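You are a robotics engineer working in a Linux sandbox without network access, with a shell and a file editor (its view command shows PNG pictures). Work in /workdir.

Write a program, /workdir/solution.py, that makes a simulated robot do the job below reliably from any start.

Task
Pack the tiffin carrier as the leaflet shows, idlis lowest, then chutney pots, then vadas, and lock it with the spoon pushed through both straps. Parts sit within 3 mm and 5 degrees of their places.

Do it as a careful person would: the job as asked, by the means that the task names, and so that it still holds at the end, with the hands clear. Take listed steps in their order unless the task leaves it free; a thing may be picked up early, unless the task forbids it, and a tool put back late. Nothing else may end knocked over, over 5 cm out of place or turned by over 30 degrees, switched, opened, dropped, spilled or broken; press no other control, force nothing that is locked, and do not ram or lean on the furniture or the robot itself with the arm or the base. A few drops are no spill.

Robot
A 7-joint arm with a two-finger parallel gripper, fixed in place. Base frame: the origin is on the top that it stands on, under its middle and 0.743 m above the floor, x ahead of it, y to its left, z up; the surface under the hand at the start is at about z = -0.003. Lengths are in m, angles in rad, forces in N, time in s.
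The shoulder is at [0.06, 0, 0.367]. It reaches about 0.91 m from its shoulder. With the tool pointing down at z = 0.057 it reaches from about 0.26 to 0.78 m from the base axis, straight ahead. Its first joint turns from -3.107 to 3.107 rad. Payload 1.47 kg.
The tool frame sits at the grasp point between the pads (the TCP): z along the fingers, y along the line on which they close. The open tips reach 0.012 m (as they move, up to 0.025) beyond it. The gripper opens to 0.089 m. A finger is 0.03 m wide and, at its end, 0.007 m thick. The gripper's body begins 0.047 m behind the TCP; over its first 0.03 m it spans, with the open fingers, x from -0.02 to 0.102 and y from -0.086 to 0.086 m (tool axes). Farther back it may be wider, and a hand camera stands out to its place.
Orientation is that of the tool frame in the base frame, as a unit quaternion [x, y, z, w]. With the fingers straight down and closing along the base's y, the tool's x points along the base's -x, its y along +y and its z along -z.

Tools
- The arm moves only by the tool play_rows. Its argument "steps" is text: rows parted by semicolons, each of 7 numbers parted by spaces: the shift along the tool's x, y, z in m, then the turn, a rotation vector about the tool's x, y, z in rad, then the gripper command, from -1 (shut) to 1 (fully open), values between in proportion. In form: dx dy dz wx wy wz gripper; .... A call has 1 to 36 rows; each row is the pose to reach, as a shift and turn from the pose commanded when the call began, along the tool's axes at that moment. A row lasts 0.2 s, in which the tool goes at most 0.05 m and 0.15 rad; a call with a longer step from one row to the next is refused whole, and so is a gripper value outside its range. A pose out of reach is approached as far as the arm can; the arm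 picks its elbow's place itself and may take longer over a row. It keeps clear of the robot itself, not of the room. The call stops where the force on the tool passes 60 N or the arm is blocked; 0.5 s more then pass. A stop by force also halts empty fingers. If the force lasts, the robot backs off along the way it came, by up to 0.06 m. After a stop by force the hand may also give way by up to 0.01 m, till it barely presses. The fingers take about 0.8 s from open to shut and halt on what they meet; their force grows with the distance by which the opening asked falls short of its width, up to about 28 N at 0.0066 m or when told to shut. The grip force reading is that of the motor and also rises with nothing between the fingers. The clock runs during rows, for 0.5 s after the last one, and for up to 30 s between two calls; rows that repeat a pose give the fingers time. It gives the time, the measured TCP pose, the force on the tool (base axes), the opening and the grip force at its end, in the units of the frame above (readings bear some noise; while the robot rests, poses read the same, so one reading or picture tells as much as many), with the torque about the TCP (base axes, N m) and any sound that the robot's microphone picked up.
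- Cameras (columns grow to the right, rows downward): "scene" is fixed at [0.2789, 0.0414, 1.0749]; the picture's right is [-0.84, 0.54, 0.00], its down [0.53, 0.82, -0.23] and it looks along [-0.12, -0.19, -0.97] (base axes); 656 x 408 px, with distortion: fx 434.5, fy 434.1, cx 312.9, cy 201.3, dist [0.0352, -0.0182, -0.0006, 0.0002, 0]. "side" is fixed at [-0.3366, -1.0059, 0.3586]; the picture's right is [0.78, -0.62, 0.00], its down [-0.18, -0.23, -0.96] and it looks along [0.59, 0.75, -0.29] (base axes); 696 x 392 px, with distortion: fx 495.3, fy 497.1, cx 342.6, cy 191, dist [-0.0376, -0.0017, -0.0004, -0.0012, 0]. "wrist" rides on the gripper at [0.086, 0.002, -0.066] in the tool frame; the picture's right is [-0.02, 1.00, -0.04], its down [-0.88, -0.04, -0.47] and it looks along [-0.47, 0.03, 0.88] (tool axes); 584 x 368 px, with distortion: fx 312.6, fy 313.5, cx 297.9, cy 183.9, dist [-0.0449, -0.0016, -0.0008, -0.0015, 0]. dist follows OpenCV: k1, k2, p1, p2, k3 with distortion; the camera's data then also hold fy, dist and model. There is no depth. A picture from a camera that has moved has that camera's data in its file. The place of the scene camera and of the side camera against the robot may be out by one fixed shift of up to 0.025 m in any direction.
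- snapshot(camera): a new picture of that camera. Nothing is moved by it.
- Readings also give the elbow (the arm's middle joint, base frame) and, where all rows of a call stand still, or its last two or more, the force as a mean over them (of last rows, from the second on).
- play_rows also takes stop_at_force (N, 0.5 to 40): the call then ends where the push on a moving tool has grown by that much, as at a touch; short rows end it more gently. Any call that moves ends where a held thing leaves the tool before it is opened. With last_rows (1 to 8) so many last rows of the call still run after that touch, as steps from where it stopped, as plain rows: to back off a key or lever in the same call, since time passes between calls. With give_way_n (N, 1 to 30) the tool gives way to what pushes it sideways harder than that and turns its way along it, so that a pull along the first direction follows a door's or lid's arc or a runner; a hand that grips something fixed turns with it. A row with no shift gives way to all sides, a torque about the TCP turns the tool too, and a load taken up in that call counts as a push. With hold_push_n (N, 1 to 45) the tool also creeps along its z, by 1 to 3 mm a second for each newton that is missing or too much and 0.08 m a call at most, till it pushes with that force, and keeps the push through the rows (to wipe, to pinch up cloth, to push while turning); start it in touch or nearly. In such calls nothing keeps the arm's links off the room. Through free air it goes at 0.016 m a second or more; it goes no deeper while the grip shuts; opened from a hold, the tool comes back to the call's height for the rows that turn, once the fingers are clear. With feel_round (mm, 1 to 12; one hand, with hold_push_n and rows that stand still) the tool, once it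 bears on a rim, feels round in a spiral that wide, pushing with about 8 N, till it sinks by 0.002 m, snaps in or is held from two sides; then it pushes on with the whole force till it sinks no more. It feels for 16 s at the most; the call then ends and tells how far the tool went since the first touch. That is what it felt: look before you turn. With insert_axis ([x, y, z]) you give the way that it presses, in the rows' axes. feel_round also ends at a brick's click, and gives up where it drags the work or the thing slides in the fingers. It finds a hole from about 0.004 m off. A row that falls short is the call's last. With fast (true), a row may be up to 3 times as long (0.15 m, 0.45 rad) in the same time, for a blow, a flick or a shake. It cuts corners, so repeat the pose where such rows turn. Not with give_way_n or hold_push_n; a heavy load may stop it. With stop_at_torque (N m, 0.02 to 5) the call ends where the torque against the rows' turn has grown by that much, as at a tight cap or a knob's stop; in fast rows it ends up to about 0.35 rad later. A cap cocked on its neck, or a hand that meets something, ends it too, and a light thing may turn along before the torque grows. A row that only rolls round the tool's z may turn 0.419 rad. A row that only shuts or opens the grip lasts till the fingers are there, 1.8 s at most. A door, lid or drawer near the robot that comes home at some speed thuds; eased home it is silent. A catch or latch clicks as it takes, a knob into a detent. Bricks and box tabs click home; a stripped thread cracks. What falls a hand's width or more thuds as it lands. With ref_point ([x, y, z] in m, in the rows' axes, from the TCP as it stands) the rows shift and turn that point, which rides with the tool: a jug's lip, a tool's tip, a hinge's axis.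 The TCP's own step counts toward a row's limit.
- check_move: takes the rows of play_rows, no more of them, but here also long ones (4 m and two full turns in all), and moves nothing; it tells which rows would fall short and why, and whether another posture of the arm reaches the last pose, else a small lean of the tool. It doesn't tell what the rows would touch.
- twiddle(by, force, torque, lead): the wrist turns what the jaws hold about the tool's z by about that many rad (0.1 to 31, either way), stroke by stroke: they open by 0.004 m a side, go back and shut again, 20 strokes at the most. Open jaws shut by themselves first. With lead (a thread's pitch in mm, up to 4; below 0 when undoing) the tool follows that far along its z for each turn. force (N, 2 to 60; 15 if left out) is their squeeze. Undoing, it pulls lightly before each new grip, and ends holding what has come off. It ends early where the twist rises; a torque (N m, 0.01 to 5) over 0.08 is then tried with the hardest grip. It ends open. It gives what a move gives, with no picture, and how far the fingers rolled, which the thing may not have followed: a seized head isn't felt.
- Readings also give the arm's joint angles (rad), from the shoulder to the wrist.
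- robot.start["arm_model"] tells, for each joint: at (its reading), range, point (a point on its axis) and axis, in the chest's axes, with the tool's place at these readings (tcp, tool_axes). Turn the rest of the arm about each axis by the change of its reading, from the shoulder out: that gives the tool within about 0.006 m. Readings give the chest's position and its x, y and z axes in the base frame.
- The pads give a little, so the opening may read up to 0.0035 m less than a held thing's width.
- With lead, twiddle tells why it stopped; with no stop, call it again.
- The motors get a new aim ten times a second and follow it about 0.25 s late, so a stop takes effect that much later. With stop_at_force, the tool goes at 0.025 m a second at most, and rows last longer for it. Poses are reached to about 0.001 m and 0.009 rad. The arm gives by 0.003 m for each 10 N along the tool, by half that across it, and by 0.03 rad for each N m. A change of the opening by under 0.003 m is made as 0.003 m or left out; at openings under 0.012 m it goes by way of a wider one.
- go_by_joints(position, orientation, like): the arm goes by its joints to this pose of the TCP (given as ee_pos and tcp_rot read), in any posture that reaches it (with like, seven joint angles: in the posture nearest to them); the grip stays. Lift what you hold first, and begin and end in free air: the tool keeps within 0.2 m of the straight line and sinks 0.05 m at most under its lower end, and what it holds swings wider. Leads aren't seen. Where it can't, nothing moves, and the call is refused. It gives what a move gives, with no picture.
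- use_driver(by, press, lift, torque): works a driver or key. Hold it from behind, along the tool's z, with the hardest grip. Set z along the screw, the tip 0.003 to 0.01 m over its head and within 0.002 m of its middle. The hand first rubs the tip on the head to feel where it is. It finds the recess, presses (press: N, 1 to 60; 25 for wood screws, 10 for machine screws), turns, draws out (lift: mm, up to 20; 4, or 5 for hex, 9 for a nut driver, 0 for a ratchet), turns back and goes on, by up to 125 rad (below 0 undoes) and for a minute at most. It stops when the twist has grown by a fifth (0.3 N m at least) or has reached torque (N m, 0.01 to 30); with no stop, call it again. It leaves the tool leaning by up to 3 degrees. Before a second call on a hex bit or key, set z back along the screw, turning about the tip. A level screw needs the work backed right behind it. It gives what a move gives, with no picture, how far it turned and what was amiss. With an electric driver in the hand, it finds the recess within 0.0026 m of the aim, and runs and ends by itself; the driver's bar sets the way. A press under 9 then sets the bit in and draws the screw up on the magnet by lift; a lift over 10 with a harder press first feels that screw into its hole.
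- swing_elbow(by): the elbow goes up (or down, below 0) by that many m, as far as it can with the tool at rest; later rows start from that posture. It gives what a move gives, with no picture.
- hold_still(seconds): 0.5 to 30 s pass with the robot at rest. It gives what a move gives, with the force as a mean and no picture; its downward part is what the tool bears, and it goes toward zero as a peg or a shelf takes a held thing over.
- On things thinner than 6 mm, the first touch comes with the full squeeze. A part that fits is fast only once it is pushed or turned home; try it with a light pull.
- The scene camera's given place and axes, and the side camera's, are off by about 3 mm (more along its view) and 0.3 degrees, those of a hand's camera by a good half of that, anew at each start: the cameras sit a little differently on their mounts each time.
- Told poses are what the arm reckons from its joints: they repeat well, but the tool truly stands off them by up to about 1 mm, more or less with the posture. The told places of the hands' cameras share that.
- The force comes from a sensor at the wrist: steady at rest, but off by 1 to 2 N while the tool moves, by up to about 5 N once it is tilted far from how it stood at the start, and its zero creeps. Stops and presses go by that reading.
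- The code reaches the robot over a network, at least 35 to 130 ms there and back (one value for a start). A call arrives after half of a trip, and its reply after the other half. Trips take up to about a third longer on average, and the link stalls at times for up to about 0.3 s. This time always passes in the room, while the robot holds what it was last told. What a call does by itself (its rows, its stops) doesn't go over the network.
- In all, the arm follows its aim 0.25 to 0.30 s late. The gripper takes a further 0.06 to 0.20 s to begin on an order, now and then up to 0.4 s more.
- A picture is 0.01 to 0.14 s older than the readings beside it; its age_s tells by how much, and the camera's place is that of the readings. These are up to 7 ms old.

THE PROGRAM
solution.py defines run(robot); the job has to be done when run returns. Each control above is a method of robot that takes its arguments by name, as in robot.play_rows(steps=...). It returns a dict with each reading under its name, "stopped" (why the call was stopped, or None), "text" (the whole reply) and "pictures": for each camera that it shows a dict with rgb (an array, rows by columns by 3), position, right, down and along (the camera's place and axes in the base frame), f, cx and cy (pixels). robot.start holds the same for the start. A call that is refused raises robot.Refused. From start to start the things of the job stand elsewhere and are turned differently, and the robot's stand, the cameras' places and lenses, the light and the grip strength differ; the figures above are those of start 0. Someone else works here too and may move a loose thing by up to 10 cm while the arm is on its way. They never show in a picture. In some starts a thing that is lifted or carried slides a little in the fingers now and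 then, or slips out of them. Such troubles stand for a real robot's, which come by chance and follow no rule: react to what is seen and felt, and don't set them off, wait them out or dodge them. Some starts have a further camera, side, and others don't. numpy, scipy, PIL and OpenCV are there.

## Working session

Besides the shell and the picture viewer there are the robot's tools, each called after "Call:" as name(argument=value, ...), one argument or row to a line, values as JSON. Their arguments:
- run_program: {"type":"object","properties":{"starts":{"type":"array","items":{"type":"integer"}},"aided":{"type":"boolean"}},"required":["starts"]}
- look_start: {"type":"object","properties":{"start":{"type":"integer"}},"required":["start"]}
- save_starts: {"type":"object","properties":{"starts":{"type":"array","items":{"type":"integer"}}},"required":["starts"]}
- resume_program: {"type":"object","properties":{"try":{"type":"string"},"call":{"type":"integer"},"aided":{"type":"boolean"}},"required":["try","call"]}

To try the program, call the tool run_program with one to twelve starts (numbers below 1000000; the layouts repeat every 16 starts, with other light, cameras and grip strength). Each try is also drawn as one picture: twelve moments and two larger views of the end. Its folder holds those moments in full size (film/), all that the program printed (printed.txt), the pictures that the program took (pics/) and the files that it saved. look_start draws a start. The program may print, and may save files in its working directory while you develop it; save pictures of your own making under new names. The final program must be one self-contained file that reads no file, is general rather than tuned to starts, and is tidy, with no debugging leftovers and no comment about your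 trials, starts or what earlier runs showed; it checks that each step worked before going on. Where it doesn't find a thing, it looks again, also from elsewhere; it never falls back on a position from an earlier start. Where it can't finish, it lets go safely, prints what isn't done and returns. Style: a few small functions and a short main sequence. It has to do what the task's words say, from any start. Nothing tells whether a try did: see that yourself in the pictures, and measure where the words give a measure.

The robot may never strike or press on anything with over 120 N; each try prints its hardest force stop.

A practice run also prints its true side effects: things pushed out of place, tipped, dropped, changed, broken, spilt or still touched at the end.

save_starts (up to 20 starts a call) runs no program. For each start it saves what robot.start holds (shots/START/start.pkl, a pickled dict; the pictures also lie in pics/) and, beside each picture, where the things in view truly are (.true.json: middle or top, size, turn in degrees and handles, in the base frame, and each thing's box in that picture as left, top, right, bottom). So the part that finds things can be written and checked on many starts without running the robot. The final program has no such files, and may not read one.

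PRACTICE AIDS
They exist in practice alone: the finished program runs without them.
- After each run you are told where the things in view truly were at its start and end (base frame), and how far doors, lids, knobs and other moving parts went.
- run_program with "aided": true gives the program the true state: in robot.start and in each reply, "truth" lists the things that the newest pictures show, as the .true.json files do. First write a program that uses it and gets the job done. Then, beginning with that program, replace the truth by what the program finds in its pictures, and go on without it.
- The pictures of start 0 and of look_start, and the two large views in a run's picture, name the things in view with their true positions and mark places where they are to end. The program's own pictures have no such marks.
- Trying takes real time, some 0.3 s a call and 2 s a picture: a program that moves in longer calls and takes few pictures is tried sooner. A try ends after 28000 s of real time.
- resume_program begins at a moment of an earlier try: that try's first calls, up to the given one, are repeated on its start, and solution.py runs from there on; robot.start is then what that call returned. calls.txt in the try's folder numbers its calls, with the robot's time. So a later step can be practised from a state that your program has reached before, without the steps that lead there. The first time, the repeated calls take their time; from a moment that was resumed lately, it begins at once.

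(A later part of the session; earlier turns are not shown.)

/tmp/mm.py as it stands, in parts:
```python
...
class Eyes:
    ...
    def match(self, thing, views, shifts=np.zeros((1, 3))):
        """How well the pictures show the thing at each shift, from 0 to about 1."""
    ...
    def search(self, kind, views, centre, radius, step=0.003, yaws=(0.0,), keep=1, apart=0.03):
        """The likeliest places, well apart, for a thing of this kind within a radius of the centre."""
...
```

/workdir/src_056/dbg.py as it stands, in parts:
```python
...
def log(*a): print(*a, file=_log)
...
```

```bash
cd /workdir && ./sp 056; grep -n -E "^(PLAN spoon|SLID|DROOP|TROUBLE|track spoon|LOST spoon|RESULT spoon|find_again)" runs/056_start179/log.txt | tail -40 | cut -c1-190; grep -c PUSH runs/056_start179/log.txt
```

```text
138: P21.2 P0.1 ~ d8.8 d0.4 140y+3 X8(0.1) [2.8 -2.5] [-2.2 1.5] [-0.5 0.4]
139: P32.9 P0.3 d0.7 0z+2 [-0.9 0.9]
140: P26.6 P0.2 d0.7 144y+1 20y-2 [1.5 0.2]
142: P41.5 P4.6 d9.2 d-0.4 [-0.5 -0.5]
143: P26.8 P0.1 d8.1 d-0.5 [0.2 -1.1]
153: P68.5 P6.3 d7.9 d0.7 [0.9 -0.1]
160: P27.4 P0.1 d7.9 d0.3 96z+2 [-0.8 -2.2] [0. 1.5]
161: P36.0 P3.4 d0.1 [-1. -0.8]
162: P26.4 P0.1 d-0.2 16z+2 [0.9 -2.9] [-1. 0.3]
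165: P22.3 P10.2 ~ d-2.9 140y+3 [-4.8 -1.7] [-4.4 -1.4] [0. 0.4]
176: P27.6 P0.1 d0.5 [-0.2 -2.9] [0.2 1.3]
179: P46.3 P7.3 ~ d-11.5 d-0.6 104y+2 X100(0.1) 100y+4 96y+5 92y+3z-2 X88(-0.1) 80y+2z-1 X76(-0.3) 60y+2 48y+3 44y+2 40y+3 36y+4z-2 32y+3 ? ! P117.5 ! P36.7 ? ! P106.2 !
1687:find_again []
1700:find_again []
1713:find_again []
1726:find_again []
1739:find_again []
1752:find_again []
1765:track spoon[156.  171.7 -16. ] y164.7 t1.4 s0.28 by [-0.3  0.2 -1. ] no truth was0.28 +0
1766:find_again [spoon[156.  171.7 -16. ] y164.7 t1.4 s0.28]
1768:PLAN spoon[156.  171.7 -16. ] y164.7 t1.4 s0.15 c117.5 [-0.0019  0.      0.0105 22.      0.0367] [180.      0.007 180.      0.   ]
1794:TROUBLE the way is out of reach
1813:find_again []
1826:find_again []
1839:find_again []
1852:find_again []
1865:find_again []
1878:find_again []
1891:find_again []
1904:track spoon[222.5 473.5 -12.1] y60.5 t1.2 s0.27 by [-0.7  0.5 -1.3] no truth was0.27 +0
1905:find_again [spoon[222.5 473.5 -12.1] y60.5 t1.2 s0.27]
1907:PLAN spoon[222.5 473.5 -12.1] y60.5 t1.2 s0.15 c36.7 [-0.      0.      0.0101  0.      0.0367] [0.    0.014 0.    0.   ]
1918:track spoon[222.3 473.4 -12.1] y60.3 t1.2 s0.22 by [-0.2 -0.1 -0. ] no truth was0.24 +0
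1923:LOST spoon[223.1 474.8 -12.1] y60.4 t1.2 s0.17 by [ 0.8  1.4 -0. ] no truth was0.17 +0
1924:TROUBLE the spoon is not where it was
1946:find_again []
1959:find_again []
1972:find_again []
1985:find_again []
1998:find_again []
2011:track spoon[205.2 178.6 -18.6] y-8.6 t2.0 s0.29 by [-0.2  0.  -0.9] no truth was0.28 +0
2012:find_again [spoon[205.2 178.6 -18.6] y-8.6 t2.0 s0.29]
2014:PLAN spoon[205.2 178.6 -18.6] y-8.6 t2.0 s0.17 c106.2 [-0.      0.      0.0021  0.      0.0367] [0.     0.0035 0.     0.    ]
2040:TROUBLE the way is out of reach
2059:find_again []
2072:find_again []
2085:find_again []
2098:find_again []
2111:find_again []
2124:find_again []
2137:find_again []
2150:find_again []
46
```

```bash
cd /workdir && grep -n -E "^(PLAN idli|RESULT idli|AGAIN idli|NUDGE|   pose|FELL|LOW)" runs/056_start165/log.txt | cut -c1-150 | sed -n 1,90p
```

```text
59:   pose c3.0 290.0 [ 0.005   0.      0.0085 20.      0.    ]
80:   pose c2.2 78 [ 0.055  0.     0.26  18.     0.089]
133:   pose c2.2 78 [ 0.055  0.     0.26  18.     0.089]
145:PLAN idli[ 415.6 -322.5    0.6] y0.0 t0.0 s0.77 c19.3 [0.005  0.     0.0044 0.     0.0449] [130.      0.014 215.      0.006]
201:LOW 0.4 ERR [-0.  -0.  -0.8] tilt0
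206:FELL ERR [-0.   1.   7.2] tilt0
210:   pose c2.2 78 [ 0.055  0.     0.26  18.     0.089]
222:RESULT idli seen [-0.7 -0.1  0. ] 0.7 TRUE [-0.7 -0.8 -0.7] 1.3 tilt0
224:PLAN idli[ 300.8 -169.6    0.6] y-0.0 t0.0 s0.82 c13.4 [  0.0015   0.       0.0046 -14.       0.0449] [145.      0.014 145.      0.   ]
286:LOW -0.1 ERR [-0.9  0.  -0.3] tilt0
291:FELL ERR [-0.9  0.   0.7] tilt0
295:   pose c2.1 78 [ 0.055  0.     0.26  18.     0.089]
306:AGAIN idli seen [-1.1  0.1  0. ] 1.1 TRUE [-1.7  0.2 -0.7] 1.9 tilt0
308:RESULT idli seen [-0.1 -0.2  0. ] 0.2 TRUE [-1.2  0.3 -0.7] 1.4 tilt0
310:PLAN idli[ 242.7 -175.1    0.6] y0.0 t0.0 s0.82 c21.8 [  0.0015   0.       0.0046 -14.       0.0449] [135.       0.014  225.       0.0155]
375:LOW -0.7 ERR [-0.7  0.  -0.4] tilt0
380:FELL ERR [-0.7  0.  15.6] tilt0
384:   pose c2.1 78 [ 0.055  0.     0.26  18.     0.089]
395:AGAIN idli seen [-0.8  0.4  0. ] 0.9 TRUE [-1.7  0.2 -0.7] 1.9 tilt0
397:AGAIN idli seen [-0.1 -0.2  0. ] 0.2 TRUE [-1.2  0.3 -0.7] 1.4 tilt0
399:RESULT idli seen [1.  2.8 0. ] 3.0 TRUE [-0.3  0.8 -0.7] 1.1 tilt0
400:NUDGE idli [-1.  -2.8 -0. ]
401:   pose c2.9 80.0 [ -0.005    0.       0.0239 -12.       0.0192]
445:   pose c2.1 78 [ 0.055  0.     0.26  18.     0.089]
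457:AGAIN idli seen [-1.1 -0.2  0. ] 1.1 TRUE [-1.7  0.2 -0.7] 1.9 tilt0
459:AGAIN idli seen [-0.1 -0.5  0. ] 0.5 TRUE [-1.2  0.3 -0.7] 1.4 tilt0
461:RESULT idli seen [-0.4  2.4  0. ] 2.5 TRUE [-2.3  0.8 -0.7] 2.5 tilt0
462:NUDGE idli [ 0.4 -2.4 -0. ]
463:   pose c3.1 80.0 [ -0.005    0.       0.0239 -12.       0.0192]
505:   pose c2.1 78 [ 0.055  0.     0.26  18.     0.089]
516:AGAIN idli seen [-0.7  0.4  0. ] 0.9 TRUE [-1.7  0.2 -0.7] 1.9 tilt0
518:AGAIN idli seen [ 0.2 -0.1  0. ] 0.3 TRUE [-1.2  0.3 -0.7] 1.4 tilt0
520:RESULT idli seen [-2.6  0.7  0. ] 2.6 TRUE [-3.3  0.8 -0.7] 3.5 tilt0
521:NUDGE idli [ 2.6 -0.7 -0. ]
522:   pose c4.3 80.0 [ -0.005    0.       0.0239 -12.       0.0192]
564:   pose c2.1 78 [ 0.055  0.     0.26  18.     0.089]
576:AGAIN idli seen [-0.8  0.1  0. ] 0.8 TRUE [-1.7  0.2 -0.7] 1.9 tilt0
578:AGAIN idli seen [ 0.5 -0.4  0. ] 0.7 TRUE [-1.2  0.3 -0.7] 1.4 tilt0
580:RESULT idli seen [-2.9  0.4  0. ] 2.9 TRUE [-3.3  0.8 -0.7] 3.5 tilt0
581:NUDGE idli [ 2.9 -0.4 -0. ]
582:   pose c4.4 80.0 [ -0.005    0.       0.0239 -12.       0.0192]
624:   pose c2.1 78 [ 0.055  0.     0.26  18.     0.089]
635:AGAIN idli seen [-0.8  0.4  0. ] 0.9 TRUE [-1.7  0.2 -0.7] 1.9 tilt0
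637:AGAIN idli seen [ 0.2 -0.2  0. ] 0.2 TRUE [-1.2  0.3 -0.7] 1.4 tilt0
639:RESULT idli seen [-2.7  1.   0. ] 2.9 TRUE [-3.3  1.8 -0.7] 3.8 tilt0
640:NUDGE idli [ 2.7 -1.  -0. ]
641:   pose c4.3 80.0 [ -0.005    0.       0.0239 -12.       0.0192]
683:   pose c2.1 78 [ 0.055  0.     0.26  18.     0.089]
694:AGAIN idli seen [-0.8  0.4  0. ] 0.9 TRUE [-1.7  0.2 -0.7] 1.9 tilt0
696:AGAIN idli seen [-0.1 -0.2  0. ] 0.2 TRUE [-1.2  0.3 -0.7] 1.4 tilt0
698:RESULT idli seen [-3.2  0.8  0. ] 3.3 TRUE [-4.3  0.8 -0.7] 4.4 tilt0
699:NUDGE idli [ 3.2 -0.8 -0. ]
700:   pose c4.5 80.0 [ -0.005    0.       0.0239 -12.       0.0192]
744:   pose c2.1 78 [ 0.055  0.     0.26  18.     0.089]
756:AGAIN idli seen [-0.8  0.1  0. ] 0.8 TRUE [-1.7  0.2 -0.7] 1.9 tilt0
758:AGAIN idli seen [-0.1 -0.1  0. ] 0.2 TRUE [-1.2  0.3 -0.7] 1.4 tilt0
760:RESULT idli seen [-3.2  0.7  0. ] 3.3 TRUE [-4.3  0.8 -0.7] 4.4 tilt0
761:NUDGE idli [ 3.2 -0.7 -0. ]
762:   pose c4.5 80.0 [ -0.005    0.       0.0239 -12.       0.0192]
806:   pose c2.1 78 [ 0.055  0.     0.26  18.     0.089]
817:AGAIN idli seen [-0.8  0.4  0. ] 0.9 TRUE [-1.7  0.2 -0.7] 1.9 tilt0
819:AGAIN idli seen [ 0.2 -0.2  0. ] 0.3 TRUE [-1.2  0.3 -0.7] 1.4 tilt0
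821:RESULT idli seen [-2.9  0.4  0. ] 2.9 TRUE [-4.3  0.8 -0.7] 4.4 tilt0
822:NUDGE idli [ 2.9 -0.4 -0. ]
823:   pose c4.4 80.0 [ -0.005    0.       0.0239 -12.       0.0192]
869:   pose c2.1 78 [ 0.055  0.     0.26  18.     0.089]
881:AGAIN idli seen [-0.8  0.2  0. ] 0.8 TRUE [-1.7  0.2 -0.7] 1.9 tilt0
883:AGAIN idli seen [ 0.2 -0.1  0. ] 0.2 TRUE [-1.2  0.3 -0.7] 1.4 tilt0
885:RESULT idli seen [-3.1  0.1  0. ] 3.1 TRUE [-4.3  0.8 -0.7] 4.4 tilt0
887:PLAN idli[390.   19.2  -3.4] y0.0 t0.0 s0.87 c23.3 [ 0.0106  0.      0.0055 -6.      0.0449] [230.       0.014  155.       0.0155]
943:LOW 0.1 ERR [-0.4  0.8  0.3] tilt0
948:FELL ERR [-0.4  0.8 16.3] tilt0
952:   pose c2.1 78 [ 0.055  0.     0.26  18.     0.089]
963:AGAIN idli seen [-0.9 -0.   0. ] 0.9 TRUE [-0.7  0.2 -0.7] 1.0 tilt0
965:AGAIN idli seen [ 0.4 -0.4  0. ] 0.5 TRUE [-1.2  0.3 -0.7] 1.4 tilt0
967:AGAIN idli seen [-3.1  0.7  0. ] 3.2 TRUE [-3.3  0.8 -0.7] 3.5 tilt0
969:RESULT idli seen [-0.5 -1.1  0. ] 1.2 TRUE [-0.8 -0.3 -0.7] 1.1 tilt0
970:NUDGE idli [ 3.1 -0.7 -0. ]
971:   pose c4.3 80.0 [ -0.005    0.       0.0239 -12.       0.0192]
1017:   pose c2.1 78 [ 0.055  0.     0.26  18.     0.089]
1028:AGAIN idli seen [-0.9  0.3  0. ] 0.9 TRUE [-0.7  0.2 -0.7] 1.0 tilt0
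1030:AGAIN idli seen [-0.2 -0.   0. ] 0.2 TRUE [-1.2  0.3 -0.7] 1.4 tilt0
1032:AGAIN idli seen [-3.1  0.4  0. ] 3.1 TRUE [-3.3  0.8 -0.7] 3.5 tilt0
1034:RESULT idli seen [-0.5 -1.   0. ] 1.1 TRUE [-0.8 -0.3 -0.7] 1.1 tilt0
1035:NUDGE idli [ 3.1 -0.4 -0. ]
1036:   pose c4.1 80.0 [ -0.005    0.       0.0239 -12.       0.0192]
1084:   pose c2.1 78 [ 0.055  0.     0.26  18.     0.089]
1095:AGAIN idli seen [-0.9  0.3  0. ] 0.9 TRUE [-0.7  0.2 -0.7] 1.0 tilt0
1097:AGAIN idli seen [ 0.1 -0.   0. ] 0.1 TRUE [-1.2  0.3 -0.7] 1.4 tilt0
1099:AGAIN idli seen [-2.7  0.2  0. ] 2.7 TRUE [-3.3  0.8 -0.7] 3.5 tilt0
```

```bash
cd /workdir && sed -n 640,683p runs/056_start165/log.txt | sed -E "s/; the commanded pose is now the measured one//; s/ t[0-9]+ / /; s/stopped in row ([0-9]+).*as much as was asked.*/TOUCH\1/; s/ +/ /g" | cut -c1-170; grep -E "^stock frame" runs/056_start165/log.txt
```

```text
NUDGE idli [ 2.7 -1. -0. ]
 pose c4.3 80.0 [ -0.005 0. 0.0239 -12. 0.0192]
 #497 play 1 [252. 71.6 269. ] y84.9 l18.0 r0.1 F [-0.03, 0.21, -0.15] M [-0.04, -0.01, 0.02] g19.5/0.1 q [ 0.6 -0.8 0. 2.8 -0.2 1.3 2.3] 
 #498 play 4 [321.6 97.5 331.2] y84.8 l18.0 r0.2 F [0.0, 0.3, 0.1] M [-0.05, 0.0, 0.01] g19.5/0.1 q [ 0.6 -0.5 0. 2.5 -0.2 1.4 2.3] 
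 #499 go_b [339.3 -22.3 330.2] y177.4 l-12.1 r0.0 F [0.4, 0.3, -0.1] M [-0.04, 0.06, 0.03] g19.5/0.1 q [ 0.8 -0.7 -0.8 2.4 -0.4 1.5 0.4] 
 #500 check_move every row is in reach
 #501 play 6 [231.3 -12.7 251.3] y177.3 l-12.1 r-0.1 F [0.2, 0.2, 0.1] M [-0.03, 0.02, 0.01] g19.5/0.0 q [ 0.6 -1.1 -0.6 2.9 -0.5 1.5 0.5] 
 #502 play 36 stop_at=2 [231.4 -13.6 73.6] y177.3 l-12.2 r-0.1 F [0.3, 0.3, -0.2] M [-0.04, 0.04, 0.02] g19.5/0.1 q [ 1.1 -0.2 -1.4 3.1 -0.6 0.4 0.3] 
 #503 play 1 stop_at=2 [231.3 -13.9 69. ] y177.2 l-12.2 r-0.1 F [0.5, 0.5, 0.0] M [-0.08, 0.07, 0.03] g19.5/0.0 q [ 1.2 -0.1 -1.5 3.1 -0.4 0.3 0.3] 
 #504 hold [231.3 -13.7 69. ] y177.3 l-12.1 r-0.1 F [0.39, 0.41, 0.04] M [-0.05, 0.04, 0.02] g19.5/0.0 
 #505 play 9 stop_at=1.5 [231. -13.3 60.1] y177.3 l-12.1 r-0.1 F [0.2, 0.3, 0.0] M [-0.04, 0.03, 0.02] g19.5/0.1 q [ 1.8 -0.1 -2.1 3.1 -0.5 0.3 0.3] 
 #506 hold [230.9 -13.3 60.1] y177.3 l-12.1 r-0.1 F [0.23, 0.23, -0.01] M [-0.04, 0.03, 0.01] g19.5/0.1 
 #507 play 1 [230.6 -13.4 59.3] y177.3 l-12.2 r-0.1 F [0.2, 0.3, 0.0] M [-0.04, 0.03, 0.02] g19.5/0.1 q [ 1.9 -0.1 -2.2 3.1 -0.6 0.3 0.3] 
 #508 hold [230.7 -13.5 59.3] y177.3 l-12.1 r-0.1 F [0.15, 0.27, -0.04] M [-0.03, 0.01, 0.01] g19.5/0.1 
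 #509 play 1 [230.7 -13.5 59.3] y177.3 l-12.1 r-0.1 F [0.1, 0.3, -0.1] M [-0.04, 0.01, 0.02] g19.5/0.1 q [ 1.9 -0.1 -2.2 3.1 -0.6 0.3 0.3] 
 #510 hold [230.7 -13.5 59.3] y177.3 l-12.1 r-0.1 F [0.18, 0.26, -0.02] M [-0.03, 0.01, 0.01] g19.5/0.0 
 #511 play 1 [230.8 -13.5 58.4] y177.3 l-12.1 r-0.1 F [0.2, 0.2, 0.0] M [-0.03, 0.03, 0.02] g19.5/0.0 q [ 1.9 -0.1 -2.2 3.1 -0.6 0.3 0.4] 
 #512 hold [230.7 -13.4 58.4] y177.3 l-12.1 r-0.1 F [0.21, 0.23, 0.06] M [-0.01, 0.02, 0.01] g19.5/0.0 
 #513 play 1 [230.5 -13.3 57.1] y177.3 l-12.2 r-0.1 F [0.3, 0.2, 0.2] M [-0.03, 0.04, 0.02] g19.5/0.0 q [ 1.9 -0.1 -2.2 3. -0.6 0.3 0.4] 
 #514 hold [230.6 -13.4 57.1] y177.3 l-12.1 r-0.1 F [0.37, 0.35, 0.22] M [-0.05, 0.05, 0.02] g19.5/0.1 
 #515 play 1 [230.6 -13.4 57.1] y177.3 l-12.1 r-0.1 F [0.4, 0.4, 0.2] M [-0.05, 0.04, 0.02] g19.5/0.0 q [ 1.9 -0.1 -2.2 3. -0.6 0.3 0.4] 
 #516 hold [230.6 -13.4 57.1] y177.3 l-12.1 r-0.1 F [0.39, 0.36, 0.22] M [-0.06, 0.05, 0.03] g19.5/0.0 
 #517 play 1 [230.8 -13.3 56.1] y177.3 l-12.2 r-0.1 F [0.4, 0.2, 0.3] M [-0.02, 0.05, 0.02] g19.5/0.1 q [ 2. -0.1 -2.3 3. -0.7 0.3 0.4] 
 #518 hold [230.9 -13.4 56.1] y177.3 l-12.2 r-0.1 F [0.43, 0.19, 0.24] M [-0.01, 0.08, 0.02] g19.5/0.1 
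 #519 play 1 [230.7 -13.2 55.2] y177.3 l-12.1 r-0.1 F [0.4, 0.4, 0.2] M [-0.06, 0.05, 0.03] g19.5/0.1 q [ 2. -0.2 -2.3 3. -0.7 0.3 0.4] 
 #520 hold [230.8 -13.3 55.2] y177.3 l-12.2 r-0.1 F [0.3, 0.32, 0.16] M [-0.04, 0.05, 0.02] g19.5/0.0 
 #521 play 1 [230.8 -13.3 55.2] y177.3 l-12.2 r-0.1 F [0.4, 0.3, 0.1] M [-0.04, 0.04, 0.03] g19.5/0.0 q [ 2. -0.2 -2.3 3. -0.7 0.3 0.4] 
 #522 hold [230.8 -13.3 55.2] y177.3 l-12.2 r-0.1 F [0.29, 0.32, 0.17] M [-0.04, 0.04, 0.03] g19.5/0.1 
 #523 play 1 [230.7 -13.2 54.1] y177.3 l-12.1 r-0.1 F [0.4, 0.1, 0.2] M [-0.02, 0.06, 0.02] g19.5/0.0 q [ 2. -0.2 -2.3 3. -0.7 0.3 0.4] 
 #524 hold [230.6 -13.3 54.1] y177.3 l-12.2 r-0.1 F [0.36, 0.2, 0.23] M [-0.01, 0.05, 0.01] g19.5/0.0 
 #525 play 1 [230.9 -13.4 53.2] y177.3 l-12.1 r-0.1 F [0.2, 0.2, 0.8] M [-0.05, 0.05, 0.02] g19.5/0.0 q [ 2. -0.2 -2.4 3. -0.7 0.3 0.5] 
 #526 hold [230.9 -13.4 53.3] y177.3 l-12.1 r-0.1 F [0.42, 0.15, 0.87] M [-0.05, 0.06, 0.02] g19.5/0.0 
 #527 play 1 [230.8 -13.4 53.2] y177.3 l-12.2 r-0.1 F [0.5, 0.2, 0.7] M [-0.05, 0.05, 0.03] g19.5/0.4 q [ 2. -0.2 -2.4 3. -0.7 0.3 0.5] 
 #528 hold [230.9 -13.4 53.3] y177.3 l-12.2 r-0.1 F [0.47, 0.19, 0.92] M [-0.05, 0.05, 0.02] g19.5/0.1 
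 #529 play 1 [230.6 -13.3 52. ] y177.3 l-12.2 r-0.1 F [-0.2, 0.3, 3.3] M [-0.04, 0.08, 0.03] g19.5/0.0 q [ 2. -0.2 -2.4 3. -0.8 0.3 0.5] 
 #530 hold [230.7 -13.3 52.1] y177.3 l-12.2 r-0.1 F [-0.01, 0.21, 3.03] M [-0.02, 0.08, 0.03] g19.5/0.4 
 #531 hold [230.7 -13.3 52.1] y177.3 l-12.2 r-0.1 F [0.07, 0.22, 2.9] M [-0.02, 0.06, 0.02] g19.5/0.4 
 #532 play 1 [231.5 -14. 52.1] y177.3 l-12.2 r-0.1 F [0.0, 0.9, 2.9] M [-0.03, 0.09, 0.03] g19.5/0.1 q [ 2. -0.2 -2.4 3. -0.8 0.3 0.5] 
 #533 hold [231.5 -14. 52.1] y177.3 l-12.2 r-0.1 F [0.17, 0.6, 2.16] M [-0.05, 0.08, 0.03] g19.5/0.6 
 #534 play 1 [233.2 -13.9 52.3] y177.3 l-12.1 r-0.1 F [0.4, 0.3, 1.0] M [-0.03, 0.05, 0.02] g19.5/0.0 q [ 2. -0.2 -2.4 3. -0.8 0.3 0.5] 
 #535 play 4 [232.2 -13.8 81.7] y177.3 l-12.1 r-0.1 F [0.5, 0.4, 0.4] M [-0.05, 0.05, 0.02] g19.5/0.1 q [ 1.1 -0.5 -1.6 3. -1.1 0.7 0.7] 
 #536 play 7 [231.4 -13.1 251.2] y177.4 l-12.1 r0.0 F [0.4, 0.6, -0.2] M [-0.07, 0.06, 0.02] g19.5/0.0 q [ 0.7 -1.1 -0.7 2.9 -0.6 1.5 0.6] 
 #537 play 1 [231.4 -13.2 251.7] y177.4 l-12.1 r0.0 F [0.4, 0.41, 0.15] M [-0.06, 0.06, 0.02] g88.3/0.0 q [ 0.7 -1.1 -0.7 2.9 -0.6 1.5 0.6] 
 pose c2.1 78 [ 0.055 0. 0.26 18. 0.089]
stock frame[245.6  13.3  -3.4] y6.6 t0.0 s0.42 ERR [-0.4  0.3 -0.4] tilt0 dyaw0.6
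```

```bash
cd /workdir && cat > t77.py <<'E'
import glob,re,numpy as np,sys
kind=sys.argv[1]
rows=[]
for f in sorted(glob.glob('runs/0[45]*/log.txt')):
    if int(f[5:8])<44: continue
    L=open(f).read().split('\n'); cur=[]; 
    res=[(i,np.array(re.search(r'TRUE \[(.*?)\]',l)[1].split(),float)[:2],np.array(re.search(r'seen \[(.*?)\]',l)[1].split(),float)[:2],l[:3]) for i,l in enumerate(L) if re.match(r'(RESULT|AGAIN) '+kind,l) and 'TRUE' in l]
    groups=[];g=[]
    for r in res:
        g.append(r)
        if r[3]=='RES': groups.append(g);g=[]
    for a,b in zip(groups,groups[1:]):
        i=a[-1][0]+1
        if not L[i].startswith('NUDGE '+kind) or len(a)!=len(b): continue
        by=np.array(re.search(r'\[(.*?)\]',L[i])[1].split(),float)[:2]
        k=np.argmin([np.linalg.norm(r[2]+by) for r in a])
        g=np.array(re.search(r'\[(.*?)\]',L[i+1])[1].split(),float)
        seg=L[i:b[0][0]]
        if any('NUDGEFAIL' in l or 'TROUBLE' in l for l in seg): continue
        y=[float(re.search(r' y(\S+)',l)[1]) for l in seg if 'stop_at=1.5' in l]
        if not y: continue
        u=np.array([np.cos(np.radians(y[0])),np.sin(np.radians(y[0]))]); w=by/np.linalg.norm(by)
        d=b[k][1]-a[k][1]
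        rows.append((f[5:-8],np.linalg.norm(by),d@w,d@[-w[1],w[0]],g[3]*(u@w),g[0]*1000*(u@w),g[3],abs(u@w)))
R=np.array([r[1:] for r in rows]); print(len(R))
for lo,hi in ((-30,-8),(-8,-3),(-3,3),(3,8),(8,30)):
    m=(R[:,3]>=lo)&(R[:,3]<hi)
    if m.any(): print('lean along',lo,hi,m.sum(),'ask %.1f got %.1f sd %.1f side %.1f'%(R[m,0].mean(),R[m,1].mean(),(R[m,1]-R[m,0]).std(),R[m,2].std()), 'shift %.1f'%R[m,4].mean())
for r in rows:
    if abs(r[4])>3 and '165' not in r[0]: print(r[0],np.round(r[1:],1))
E
python3 t77.py idli; python3 t77.py vada | head -6; python3 t77.py pot | head -6
```

```text
142
lean along -30 -8 3 ask 1.6 got 1.3 sd 0.6 side 0.4 shift -4.6
lean along -8 -3 8 ask 2.0 got 1.4 sd 0.8 side 1.0 shift -2.6
lean along -3 3 83 ask 2.1 got 2.1 sd 1.0 side 0.6 shift 0.2
lean along 3 8 15 ask 2.5 got 1.5 sd 0.9 side 0.6 shift 2.9
lean along 8 30 33 ask 2.8 got 0.5 sd 1.4 side 0.7 shift 3.3
048_start101 [ 1.8  0.8 -0.6 16.8 -4.2 20.   0.8]
048_start101 [  2.    0.    0.    3.8   1.6 -12.    0.3]
048_start103 [1.8 1.2 0.8 6.  5.  6.  1. ]
048_start111 [  2.1  -0.8  -0.6  10.2   4.2 -12.    0.8]
048_start111 [ 2.2  2.6 -1.   4.8  4.   6.   0.8]
048_start96 [ 1.8  0.7  0.7 -6.  -5.  -6.   1. ]
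048_start97 [2.8 0.  0.  6.  5.  6.  1. ]
048_start97 [ 2.3  1.  -0.1  6.   5.   6.   1. ]
049_start106 [ 3.2  2.  -1.1  3.2  0.   6.   0.5]
050_start117 [  2.6   2.2   0.4  -7.   -2.9 -12.    0.6]
050_start117 [  2.    1.4  -0.2   6.8   2.9 -12.    0.6]
050_start119 [ 5.6  5.  -0.4  5.5  0.   6.   0.9]
051_start123 [  1.8   2.    0.4  11.7   4.9 -12.    1. ]
051_start128 [  1.6   0.6  -2.2  -6.2  -2.6 -12.    0.5]
051_start128 [  2.5   0.    0.    8.    3.3 -12.    0.7]
051_start128 [  2.7   0.   -1.    8.7   3.6 -12.    0.7]
051_start128 [  2.2   0.    0.   10.    4.2 -12.    0.8]
051_start128 [  2.5   1.7   1.4  10.2   4.2 -12.    0.8]
051_start128 [  1.7   0.   -1.    9.    3.8 -12.    0.8]
051_start128 [  1.8   0.    0.   10.9   4.5 -12.    0.9]
051_start133 [  1.8   1.3  -0.5  -3.6  -1.5 -12.    0.3]
051_start133 [  1.4   0.9   0.4   4.1   1.7 -12.    0.3]
051_start133 [ 3.4  2.  -1.  13.4 -3.3 20.   0.7]
054_start137 [ 1.5 -0.2  1.4 10.2  4.3 12.   0.9]
054_start137 [ 1.8  1.7 -1.1 -3.6 -3.   6.   0.6]
054_start137 [1.7 2.2 0.5 5.  4.2 6.  0.8]
054_start146 [ 1.9  2.  -0.1 -3.8 -3.2 -6.   0.6]
054_start147 [  4.2   2.9  -0.9   6.    2.5 -12.    0.5]
054_start147 [  1.9   0.6   0.8   8.7   3.6 -12.    0.7]
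054_start147 [ 1.6  1.3  0.4 18.4 -4.6 20.   0.9]
054_start149 [  1.5   2.1  -0.9 -11.9  -5.  -12.    1. ]
054_start149 [  2.2   1.   -0.2   4.7   2.  -12.    0.4]
054_start149 [  1.4   2.1   0.7  11.4   4.8 -12.    1. ]
054_start149 [  5.8   4.2   0.8  10.5   4.4 -12.    0.9]
054_start149 [  2.1   0.9  -0.5  11.   -0.  -12.    0.9]
054_start149 [  1.9   2.   -1.1   5.1   2.1 -12.    0.4]
054_start149 [  1.6   2.2   0.5  11.9  -0.  -12.    1. ]
054_start149 [ 1.7  1.  -0.1 20.  -5.  20.   1. ]
054_start163 [  1.7   0.9  -0.4  -9.9  -4.1 -12.    0.8]
054_start163 [  1.5   1.    0.1 -11.   -4.6 -12.    0.9]
056_start153 [1.7 1.  0.1 5.7 4.8 6.  1. ]
056_start179 [  1.7   2.2   0.2  -3.8  -1.6 -12.    0.3]
23
lean along -8 -3 2 ask 1.7 got 2.8 sd 0.3 side 0.1 shift -2.9
lean along -3 3 19 ask 1.5 got 1.7 sd 1.0 side 0.6 shift 0.7
lean along 8 30 2 ask 1.9 got 1.3 sd 0.2 side 0.2 shift 4.6
054_start163 [  2.2   3.5   0.8  -4.8  -2.  -12.    0.4]
054_start163 [  1.9   1.1  -0.8  10.6   4.4 -12.    0.9]
26
lean along -8 -3 2 ask 1.4 got 1.0 sd 1.0 side 0.2 shift -1.0
lean along -3 3 24 ask 1.7 got 1.6 sd 0.8 side 0.6 shift -1.0
051_start133 [ 1.4  0.   0.  -3.3  2.8 -6.   0.6]
056_start179 [ 1.3  1.9  0.4 -5.7 -4.7 -6.   0.9]
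```

```bash
cd /workdir && cat t11.py t75.py t74.py ed.py; grep -n -E "^(PLAN spoon|SLID|DROOP|TROUBLE|track spoon|LOST spoon|RESULT spoon|PUSH)" runs/056_start179/log.txt | head -75 | cut -c1-150
```

```text
from vt import *
def state(run,call):
    f=max((int(re.search(r'state(\d+)',f)[1]),f) for f in glob.glob(f'/workdir/runs/{run}/state*.pkl') if int(re.search(r"state(\d+)",f)[1])<=max(call,60))[1]
    d=L(f); b=bench(run)
    def th(q): t=m.Thing('x',m.UP); vars(t).update(q); return t
    b.things=[th(q) for q in d['things']]; b.packed=[b.things[i] for i in d['packed']]; b.mount,b.scale,b.table=d['mount'],d['scale'],d['table']; return b
def moment(run,k):
    c=L(f'/workdir/runs/{run}/s{k:03d}.pkl'); b=state(run,c['call']); v=view(c,b.mount); shown=[]
    for kk,t,_ in tracks(run):
        if kk==k:
            near=[o for o in b.all(t.kind) if np.linalg.norm(o.p-t.p)<.015]
            if near: near[0].p,near[0].axes=t.p,t.axes; t=near[0]
            else: b.things.append(t)
            shown.append(t)
    return b,v,shown
if __name__=='__main__':
    ims=[]; crop=os.environ.get('CROP')
    for a in sys.argv[1:]:
        run,ks=a.split(':')
        for k in map(int,ks.split(',')):
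            b,v,shown=moment(run,k); shown=shown or b.things
            ims.append(draw(v,shown[-1:] if crop=='l' else shown[:1],b,size=400,pad=25) if crop else draw(v,shown,b,float(os.environ.get('Z',1)),False))
    cv2.imwrite('/tmp/a.png',tile(ims,int(os.environ.get('N',3))))
import os,sys,glob,re,pickle,types,numpy as np
os.makedirs('/tmp/w',exist_ok=True); os.chdir('/tmp/w')
m=types.ModuleType('m'); exec(open('/workdir/solution.py').read(),m.__dict__); m.log=lambda *a:None
def packer(run,which=-1,pat='PLAN spoon'):
    Ls=open(f'/workdir/runs/{run}/log.txt').read().split('\n'); n=[Ls[i-1].split()[1] for i,l in enumerate(Ls) if l.startswith(pat)][which]
    return m.load_state(types.SimpleNamespace(start=pickle.load(open(f'/workdir/runs/{run}/start.pkl','rb'))),f'{run}/state{n}.pkl')
if __name__=='__main__':
  for run in sys.argv[1:]:
    k=packer(run,0,'PLAN handle'); b=k.bench; f=b.frame; ax=f.axes; out=[]
    for by in (0,-23,23):
        f.axes=m.turn(by)@ax; p=k.plan(b.perches(*b.all('spoon')),m.LOCKED); out.append('%d: %.1f l%d e%d fl%d'%(by,p.cost,p.grasp.lean,p.put_turn,p.grasp.flaw))
    print(run,*out,b.all('leaflet'),'tb%.1f'%(b.table*1000),sep=' | ')
import glob,re,sys,numpy as np
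np.set_printoptions(precision=1,suppress=True)
kind=sys.argv[1]
for d in sorted(glob.glob('/workdir/runs/0[45]*_start*')):
    if not glob.glob(d+'/log.txt') or int(d.split('/')[-1][:3])<46: continue
    Ls=[l for l in open(d+'/log.txt') if not l.startswith('   ')]
    for i,l in enumerate(Ls):
        if l.startswith('SLID') and Ls[i-1].startswith('track '+kind):
            g=re.search(r't(\S+) s(\S+) by \[(.*?)\] ERR \[(.*?)\] tilt(\d+)',Ls[i-1])
            if not g: continue
            by,err=(np.array(g[k].split(),float) for k in (3,4))
            after=[]
            for q in Ls[i+1:i+40]:
                if q.startswith('seat'): after.append(q.split()[1])
                if q.startswith(('RESULT','TROUBLE')): break
            print(d.split('/')[-1][:3],d.split('start')[1],'2nd' if Ls[i-2].startswith('seat') else '   ','ratio',l.split()[1],'s',g[2],'est tilt',g[1],'true',g[5],'err before',err-by,'after',err,'seats',after[:3],len(after))
def sub(f,a,b):
    s=open('/workdir/src/'+f).read(); assert s.count(a)==1,(f,a,s.count(a)); open('/workdir/src/'+f,'w').write(s.replace(a,b))
def func(f,name,new):
    "replace a method or function"
    import re
    s=open('/workdir/src/'+f).read(); g=re.search(r'^( *)def %s\('%name,s,re.M); ind=g[1]
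    e=re.compile(r'\n+(?= {0,%d}\S)'%len(ind)).search(s,g.end()); end=e.start() if e else len(s)-1
    open('/workdir/src/'+f,'w').write(s[:g.start()]+new.strip('\n')+s[end:] if new else s[:g.start()].rstrip('\n')+s[end:])
1348:PLAN spoon[ 124.3 -310.1   -1.3] y-87.7 t0.0 s0.45 c46.3 [-0.      0.      0.0101  0.      0.0367] [0.    0.014 0.    0.   ]
1361:track spoon[ 125.3 -320.    -1.3] y-87.1 t0.0 s0.50 by [ 1.  -9.9 -0. ] no truth was0.31 +0
1366:track spoon[ 125.6 -320.6   -1.3] y-86.9 t0.0 s0.30 by [ 0.3 -0.6 -0. ] no truth was0.31 +0
1372:track spoon[ 126.  -318.5   -1.3] y-86.5 t0.0 s0.22 by [0.2 2.1 0. ] no truth was0.11 +0
1387:PLAN spoon[ 252.1 -423.7   -2.6] y-95.0 t3.0 s0.22 c7.3 [-0.0049  0.      0.0031 22.      0.0367] [180.      0.014 180.      0.   ]
1399:track spoon[ 252.5 -418.4   -2.6] y-94.9 t3.0 s0.62 by [0.5 5.3 0. ] no truth was0.29 +0
1404:track spoon[ 252.9 -418.4   -2.6] y-94.7 t3.0 s0.48 by [ 0.4 -0.  -0. ] no truth was0.34 +0
1410:track spoon[ 252.4 -418.4   -2.6] y-95.0 t3.0 s0.49 by [-0.2  0.  -0. ] no truth was0.45 +0
1418:track spoon[365.3 114.7 228.5] y24.8 t3.1 s0.46 by [-0.7 -0.4 -2.2] no truth was0.22 +0
1434:track spoon[364.7 114.5 223.4] y30.0 t3.1 s0.39 by [-2.2 -1.3 -6.7] no truth was0.07 +0
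1435:SLID 0.16 no truth
1469:DROOP -11.5
1483:DROOP -0.6
1490:PUSH 156 [ 0.1 -0.1 -0.2] [-0.    0.01  0.01] 
1493:PUSH 152 [-0.1  0.1 -0. ] [0.   0.01 0.01] 
1496:PUSH 148 [-0.   0.  -0.1] [-0.   -0.    0.01] 
1499:PUSH 144 [-0.  -0.  -0.1] [-0.    0.01  0.01] 
1502:PUSH 140 [ 0.   0.1 -0.2] [-0.   -0.01  0.02] 
1505:PUSH 136 [-0.  -0.1 -0.1] [ 0.01 -0.    0.01] 
1508:PUSH 132 [-0.1  0.1 -0.2] [-0.    0.    0.01] 
1511:PUSH 128 [-0.2 -0.1 -0.1] [-0.01  0.    0.01] 
1514:PUSH 124 [ 0.1 -0.2 -0.2] [0.   0.01 0.01] 
1517:PUSH 120 [-0.  -0.2 -0.2] [ 0.02 -0.    0.01] 
1520:PUSH 116 [-0.   0.  -0.2] [ 0.    0.   -0.01] 
1523:PUSH 112 [ 0.1  0.2 -0.3] [-0.   -0.    0.01] 
1526:PUSH 108 [-0.   0.1 -0.1] [0.01 0.01 0.01] 
1529:PUSH 104 [-0.1  0.6 -0.1] [ 0.13  0.03 -0.06] 
1532:PUSH 100 [ 0.1  1.3 -0.2] [ 0.23 -0.05 -0.13] STOP
1537:PUSH 104 [-0.   0.3 -0.3] [ 0.03  0.01 -0.  ] 
1540:PUSH 100 [ 0.1  1.4 -0.2] [ 0.2   0.03 -0.1 ] 
1543:PUSH 96 [ 0.1  1.6 -0.3] [ 0.24 -0.03 -0.12] 
1546:PUSH 92 [ 0.4  1.2 -0.2] [ 0.17 -0.06 -0.08] 
1549:PUSH 88 [-0.1  1.3 -0.6] [ 0.2  -0.08 -0.09] STOP
1554:PUSH 92 [-0.  -0.1 -0.1] [ 0. -0.  0.] 
1557:PUSH 88 [ 0.1 -0.  -0.4] [-0.   -0.01  0.01] 
1560:PUSH 84 [ 0.1  0.2 -0.2] [0.01 0.   0.01] 
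1563:PUSH 80 [ 0.4  0.9 -0.3] [ 0.12 -0.04 -0.04] 
1566:PUSH 76 [-0.3  1.5 -0.2] [ 0.22  0.02 -0.09] STOP
1571:PUSH 80 [-0.  -0.  -0.1] [-0.01 -0.02  0.01] 
1574:PUSH 76 [-0.2 -0.2 -0.3] [-0.   -0.02  0.  ] 
1577:PUSH 72 [-0.   0.  -0.3] [ 0.01 -0.01  0.01] 
1580:PUSH 68 [-0.1 -0.1 -0.3] [ 0.01 -0.02  0.  ] 
1583:PUSH 64 [-0.1  0.1 -0.4] [ 0.   -0.01  0.  ] 
1586:PUSH 60 [-0.1  0.6 -0.4] [ 0.11 -0.01 -0.07] 
1589:PUSH 56 [-0.1  0.2 -0.3] [ 0.01 -0.01 -0.  ] 
1592:PUSH 52 [-0.  -0.1 -0.1] [0.01 0.   0.  ] 
1595:PUSH 48 [ 0.   0.7 -0.3] [ 0.15  0.01 -0.08] 
1598:PUSH 44 [ 0.2  0.3 -0.3] [ 0.08 -0.02 -0.05] 
1601:PUSH 40 [-0.1  0.9 -0.3] [ 0.11 -0.03 -0.08] 
1604:PUSH 36 [ 0.   1.2 -0.3] [ 0.18 -0.05 -0.11] 
1607:PUSH 32 [-0.3  0.9 -0.2] [ 0.15  0.   -0.08] 
1610:PUSH 28 [-0.1 -0.1 -0.2] [0.   0.   0.01] 
1613:PUSH 24 [-0.1 -0.  -0.3] [0. 0. 0.] 
1616:PUSH 20 [-0.1 -0.  -0.3] [-0.  0.  0.] 
1619:PUSH 16 [-0.2 -0.1 -0.4] [-0.01 -0.   -0.01] 
1622:PUSH 12 [ 0.1  0.3 -0.2] [ 0.02 -0.01 -0.01] 
1625:PUSH 8 [-0.   0.1 -0.3] [-0.    0.    0.01] 
1628:PUSH 4 [-0.2  0.1 -0.4] [ 0. -0.  0.] 
1631:PUSH 0 [-0.3  0.3 -0.2] [ 0.07  0.01 -0.01] 
1652:LOST spoon[359.9 126.  152.9] y24.2 t0.0 s0.15 by [-6.9 10.6  0. ] no truth was-0.06 +0
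1653:TROUBLE the spoon is not where it was put
1765:track spoon[156.  171.7 -16. ] y164.7 t1.4 s0.28 by [-0.3  0.2 -1. ] no truth was0.28 +0
1768:PLAN spoon[156.  171.7 -16. ] y164.7 t1.4 s0.15 c117.5 [-0.0019  0.      0.0105 22.      0.0367] [180.      0.007 180.      0.   ]
1794:TROUBLE the way is out of reach
1904:track spoon[222.5 473.5 -12.1] y60.5 t1.2 s0.27 by [-0.7  0.5 -1.3] no truth was0.27 +0
1907:PLAN spoon[222.5 473.5 -12.1] y60.5 t1.2 s0.15 c36.7 [-0.      0.      0.0101  0.      0.0367] [0.    0.014 0.    0.   ]
1918:track spoon[222.3 473.4 -12.1] y60.3 t1.2 s0.22 by [-0.2 -0.1 -0. ] no truth was0.24 +0
1923:LOST spoon[223.1 474.8 -12.1] y60.4 t1.2 s0.17 by [ 0.8  1.4 -0. ] no truth was0.17 +0
1924:TROUBLE the spoon is not where it was
2011:track spoon[205.2 178.6 -18.6] y-8.6 t2.0 s0.29 by [-0.2  0.  -0.9] no truth was0.28 +0
2014:PLAN spoon[205.2 178.6 -18.6] y-8.6 t2.0 s0.17 c106.2 [-0.      0.      0.0021  0.      0.0367] [0.     0.0035 0.     0.    ]
2040:TROUBLE the way is out of reach
```

```bash
cd /workdir && cat vt.py | head -70
```

```text
import sys,types,time,os
from lib0 import *
m=types.ModuleType('m'); 
def load(*parts):
    src=''.join(open(f'/workdir/src/{p}.py').read() for p in parts); open('/tmp/mm.py','w').write(src); exec(compile(src,'/tmp/mm.py','exec'),m.__dict__)
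    m.Thing.__repr__=lambda s:'%s%s y%.1f t%.1f s%.2f'%(s.kind,np.round(s.p*1000,1),s.yaw,s.tilt,s.score)
load('motion','shapes','vision','bench'); m.log=m.true_of=lambda *a:None
np.set_printoptions(precision=2,suppress=True,linewidth=170)
def view(c,mount=np.zeros(6),gains=(1,1,1)):
    a=types.SimpleNamespace(p=np.array(c['ee']),axes=Rot.from_quat(c['rot']).as_matrix(),gap=c['gap']); v=m.View(c,a,mount,gains); v.c=c; v.arm=a; return v
def things(T): return [m.Thing(t['name'].split()[-1],[*t['centre'][:2],t['foot_top_z'][0]],t['yaw']) for t in T]
def survey(r,idx=None):
    mt=np.load(f'/tmp/ba{r}.npy'); C=[L(f) for f in sorted(glob.glob(f'/workdir/runs/007_start{r}/s[0-9]*.pkl'))]
    T=truth(r); u=[t for t in T if 'frame' in t['name']][0]['size'][2]/175
    return [view(c,mt) for i,c in enumerate(C) if idx is None or i in idx],things(T),u
def draw(v,ths,u,zoom=3,crop=True,pad=8,size=None):
    U=[v.project(list(eyes(u).outline(t,v))[0]) for t in ths]; A=np.vstack(U); H,W=v.clear.shape
    x0,y0=np.clip(A.min(0)-pad,0,[W-20,H-20]).astype(int) if crop else (0,0); x1,y1=np.clip(A.max(0)+pad,20,[W,H]).astype(int) if crop else (W,H)
    if size: zoom=size/max(x1-x0,y1-y0)
    im=cv2.resize(((v.rgb[y0:y1,x0:x1,::-1]/255)**.75*255).astype(np.uint8),None,fx=zoom,fy=zoom,interpolation=cv2.INTER_CUBIC)
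    for p,ok in zip(A,v.clear.take(v.cells(*A.T))): cv2.circle(im,tuple((((p-[x0,y0]+.5)*zoom-.5)*16).clip(-1e6,1e6).astype(int).tolist()),18,(0,0,255) if ok else (255,0,0),-1,cv2.LINE_AA,4)
    return im
def eyes(u):
    if not np.isscalar(u): return u
    e=m.Eyes(None); e.scale=u; return e
def vortho(v,o,a,b,ur,vr,res,grid=.02,gamma=.8):
    c=dict(v.c); A=np.linalg.inv(v.lens)@v.matrix; c.update(position=v.p,right=A[0],down=A[1],along=A[2]); return ortho(c,o,a,b,ur,vr,res,grid,gamma)
def bench(run):
    d=L(f'/workdir/runs/{run}/bench.pkl'); st=L(f'/workdir/runs/{run}/start.pkl'); b=m.Bench(m.Arm(types.SimpleNamespace(start=st)))
    def th(q): t=m.Thing('x',m.UP); vars(t).update(q); return t
    b.things=[th(q) for q in d['things']]; b.trays=[[th(q) for q in t] for t in d['trays']]; b.scale,b.mount,b.table=d['scale'],d['mount'],d['table']; return b
def pics(run,mount,idx): return [view(L(f'/workdir/runs/{run}/s{i:03d}.pkl'),mount,m.balance(L(f'/workdir/runs/{run}/s000.pkl')['rgb'])) for i in idx]
def errs(b,T):
    TT=things(T); out=[]
    for k in m.COUNTS:
        E=[min((t.p-q.p for q in TT if q.kind==k),key=np.linalg.norm)*1000 for t in b.all(k) if k!='spoon']
        out.append('%s %.2f'%(k,min([t.score for t in b.all(k)]+[9]))+(' %.1f/%+.1f'%(m.span(np.array(E)).max(),np.mean(E,0)[2]) if E else ''))
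    f=[t for t in T if 'frame' in t['name']][0]
    return '; '.join(out)+' | sc%.3f tb%+.1f'%(b.scale/f['size'][2]*175,(b.table-f['foot_top_z'][0])*1000)
import re
def tracks(run):
    "list of (snap index, Thing, step index)"
    out=[]; k=None; step=-1
    for l in open(f'/workdir/runs/{run}/log.txt'):
        if ' snap ' in l: k=int(l.split()[-1][1:])
        if l.startswith('PLAN'): step+=1
        g=re.match(r'(track|LOST) (\w+)\[([^]]*)\] y(\S+)',l)
        if g: out.append((k,m.Thing(g[2],np.array(g[3].split(),float)/1000,float(g[4])),step))
    return out
```

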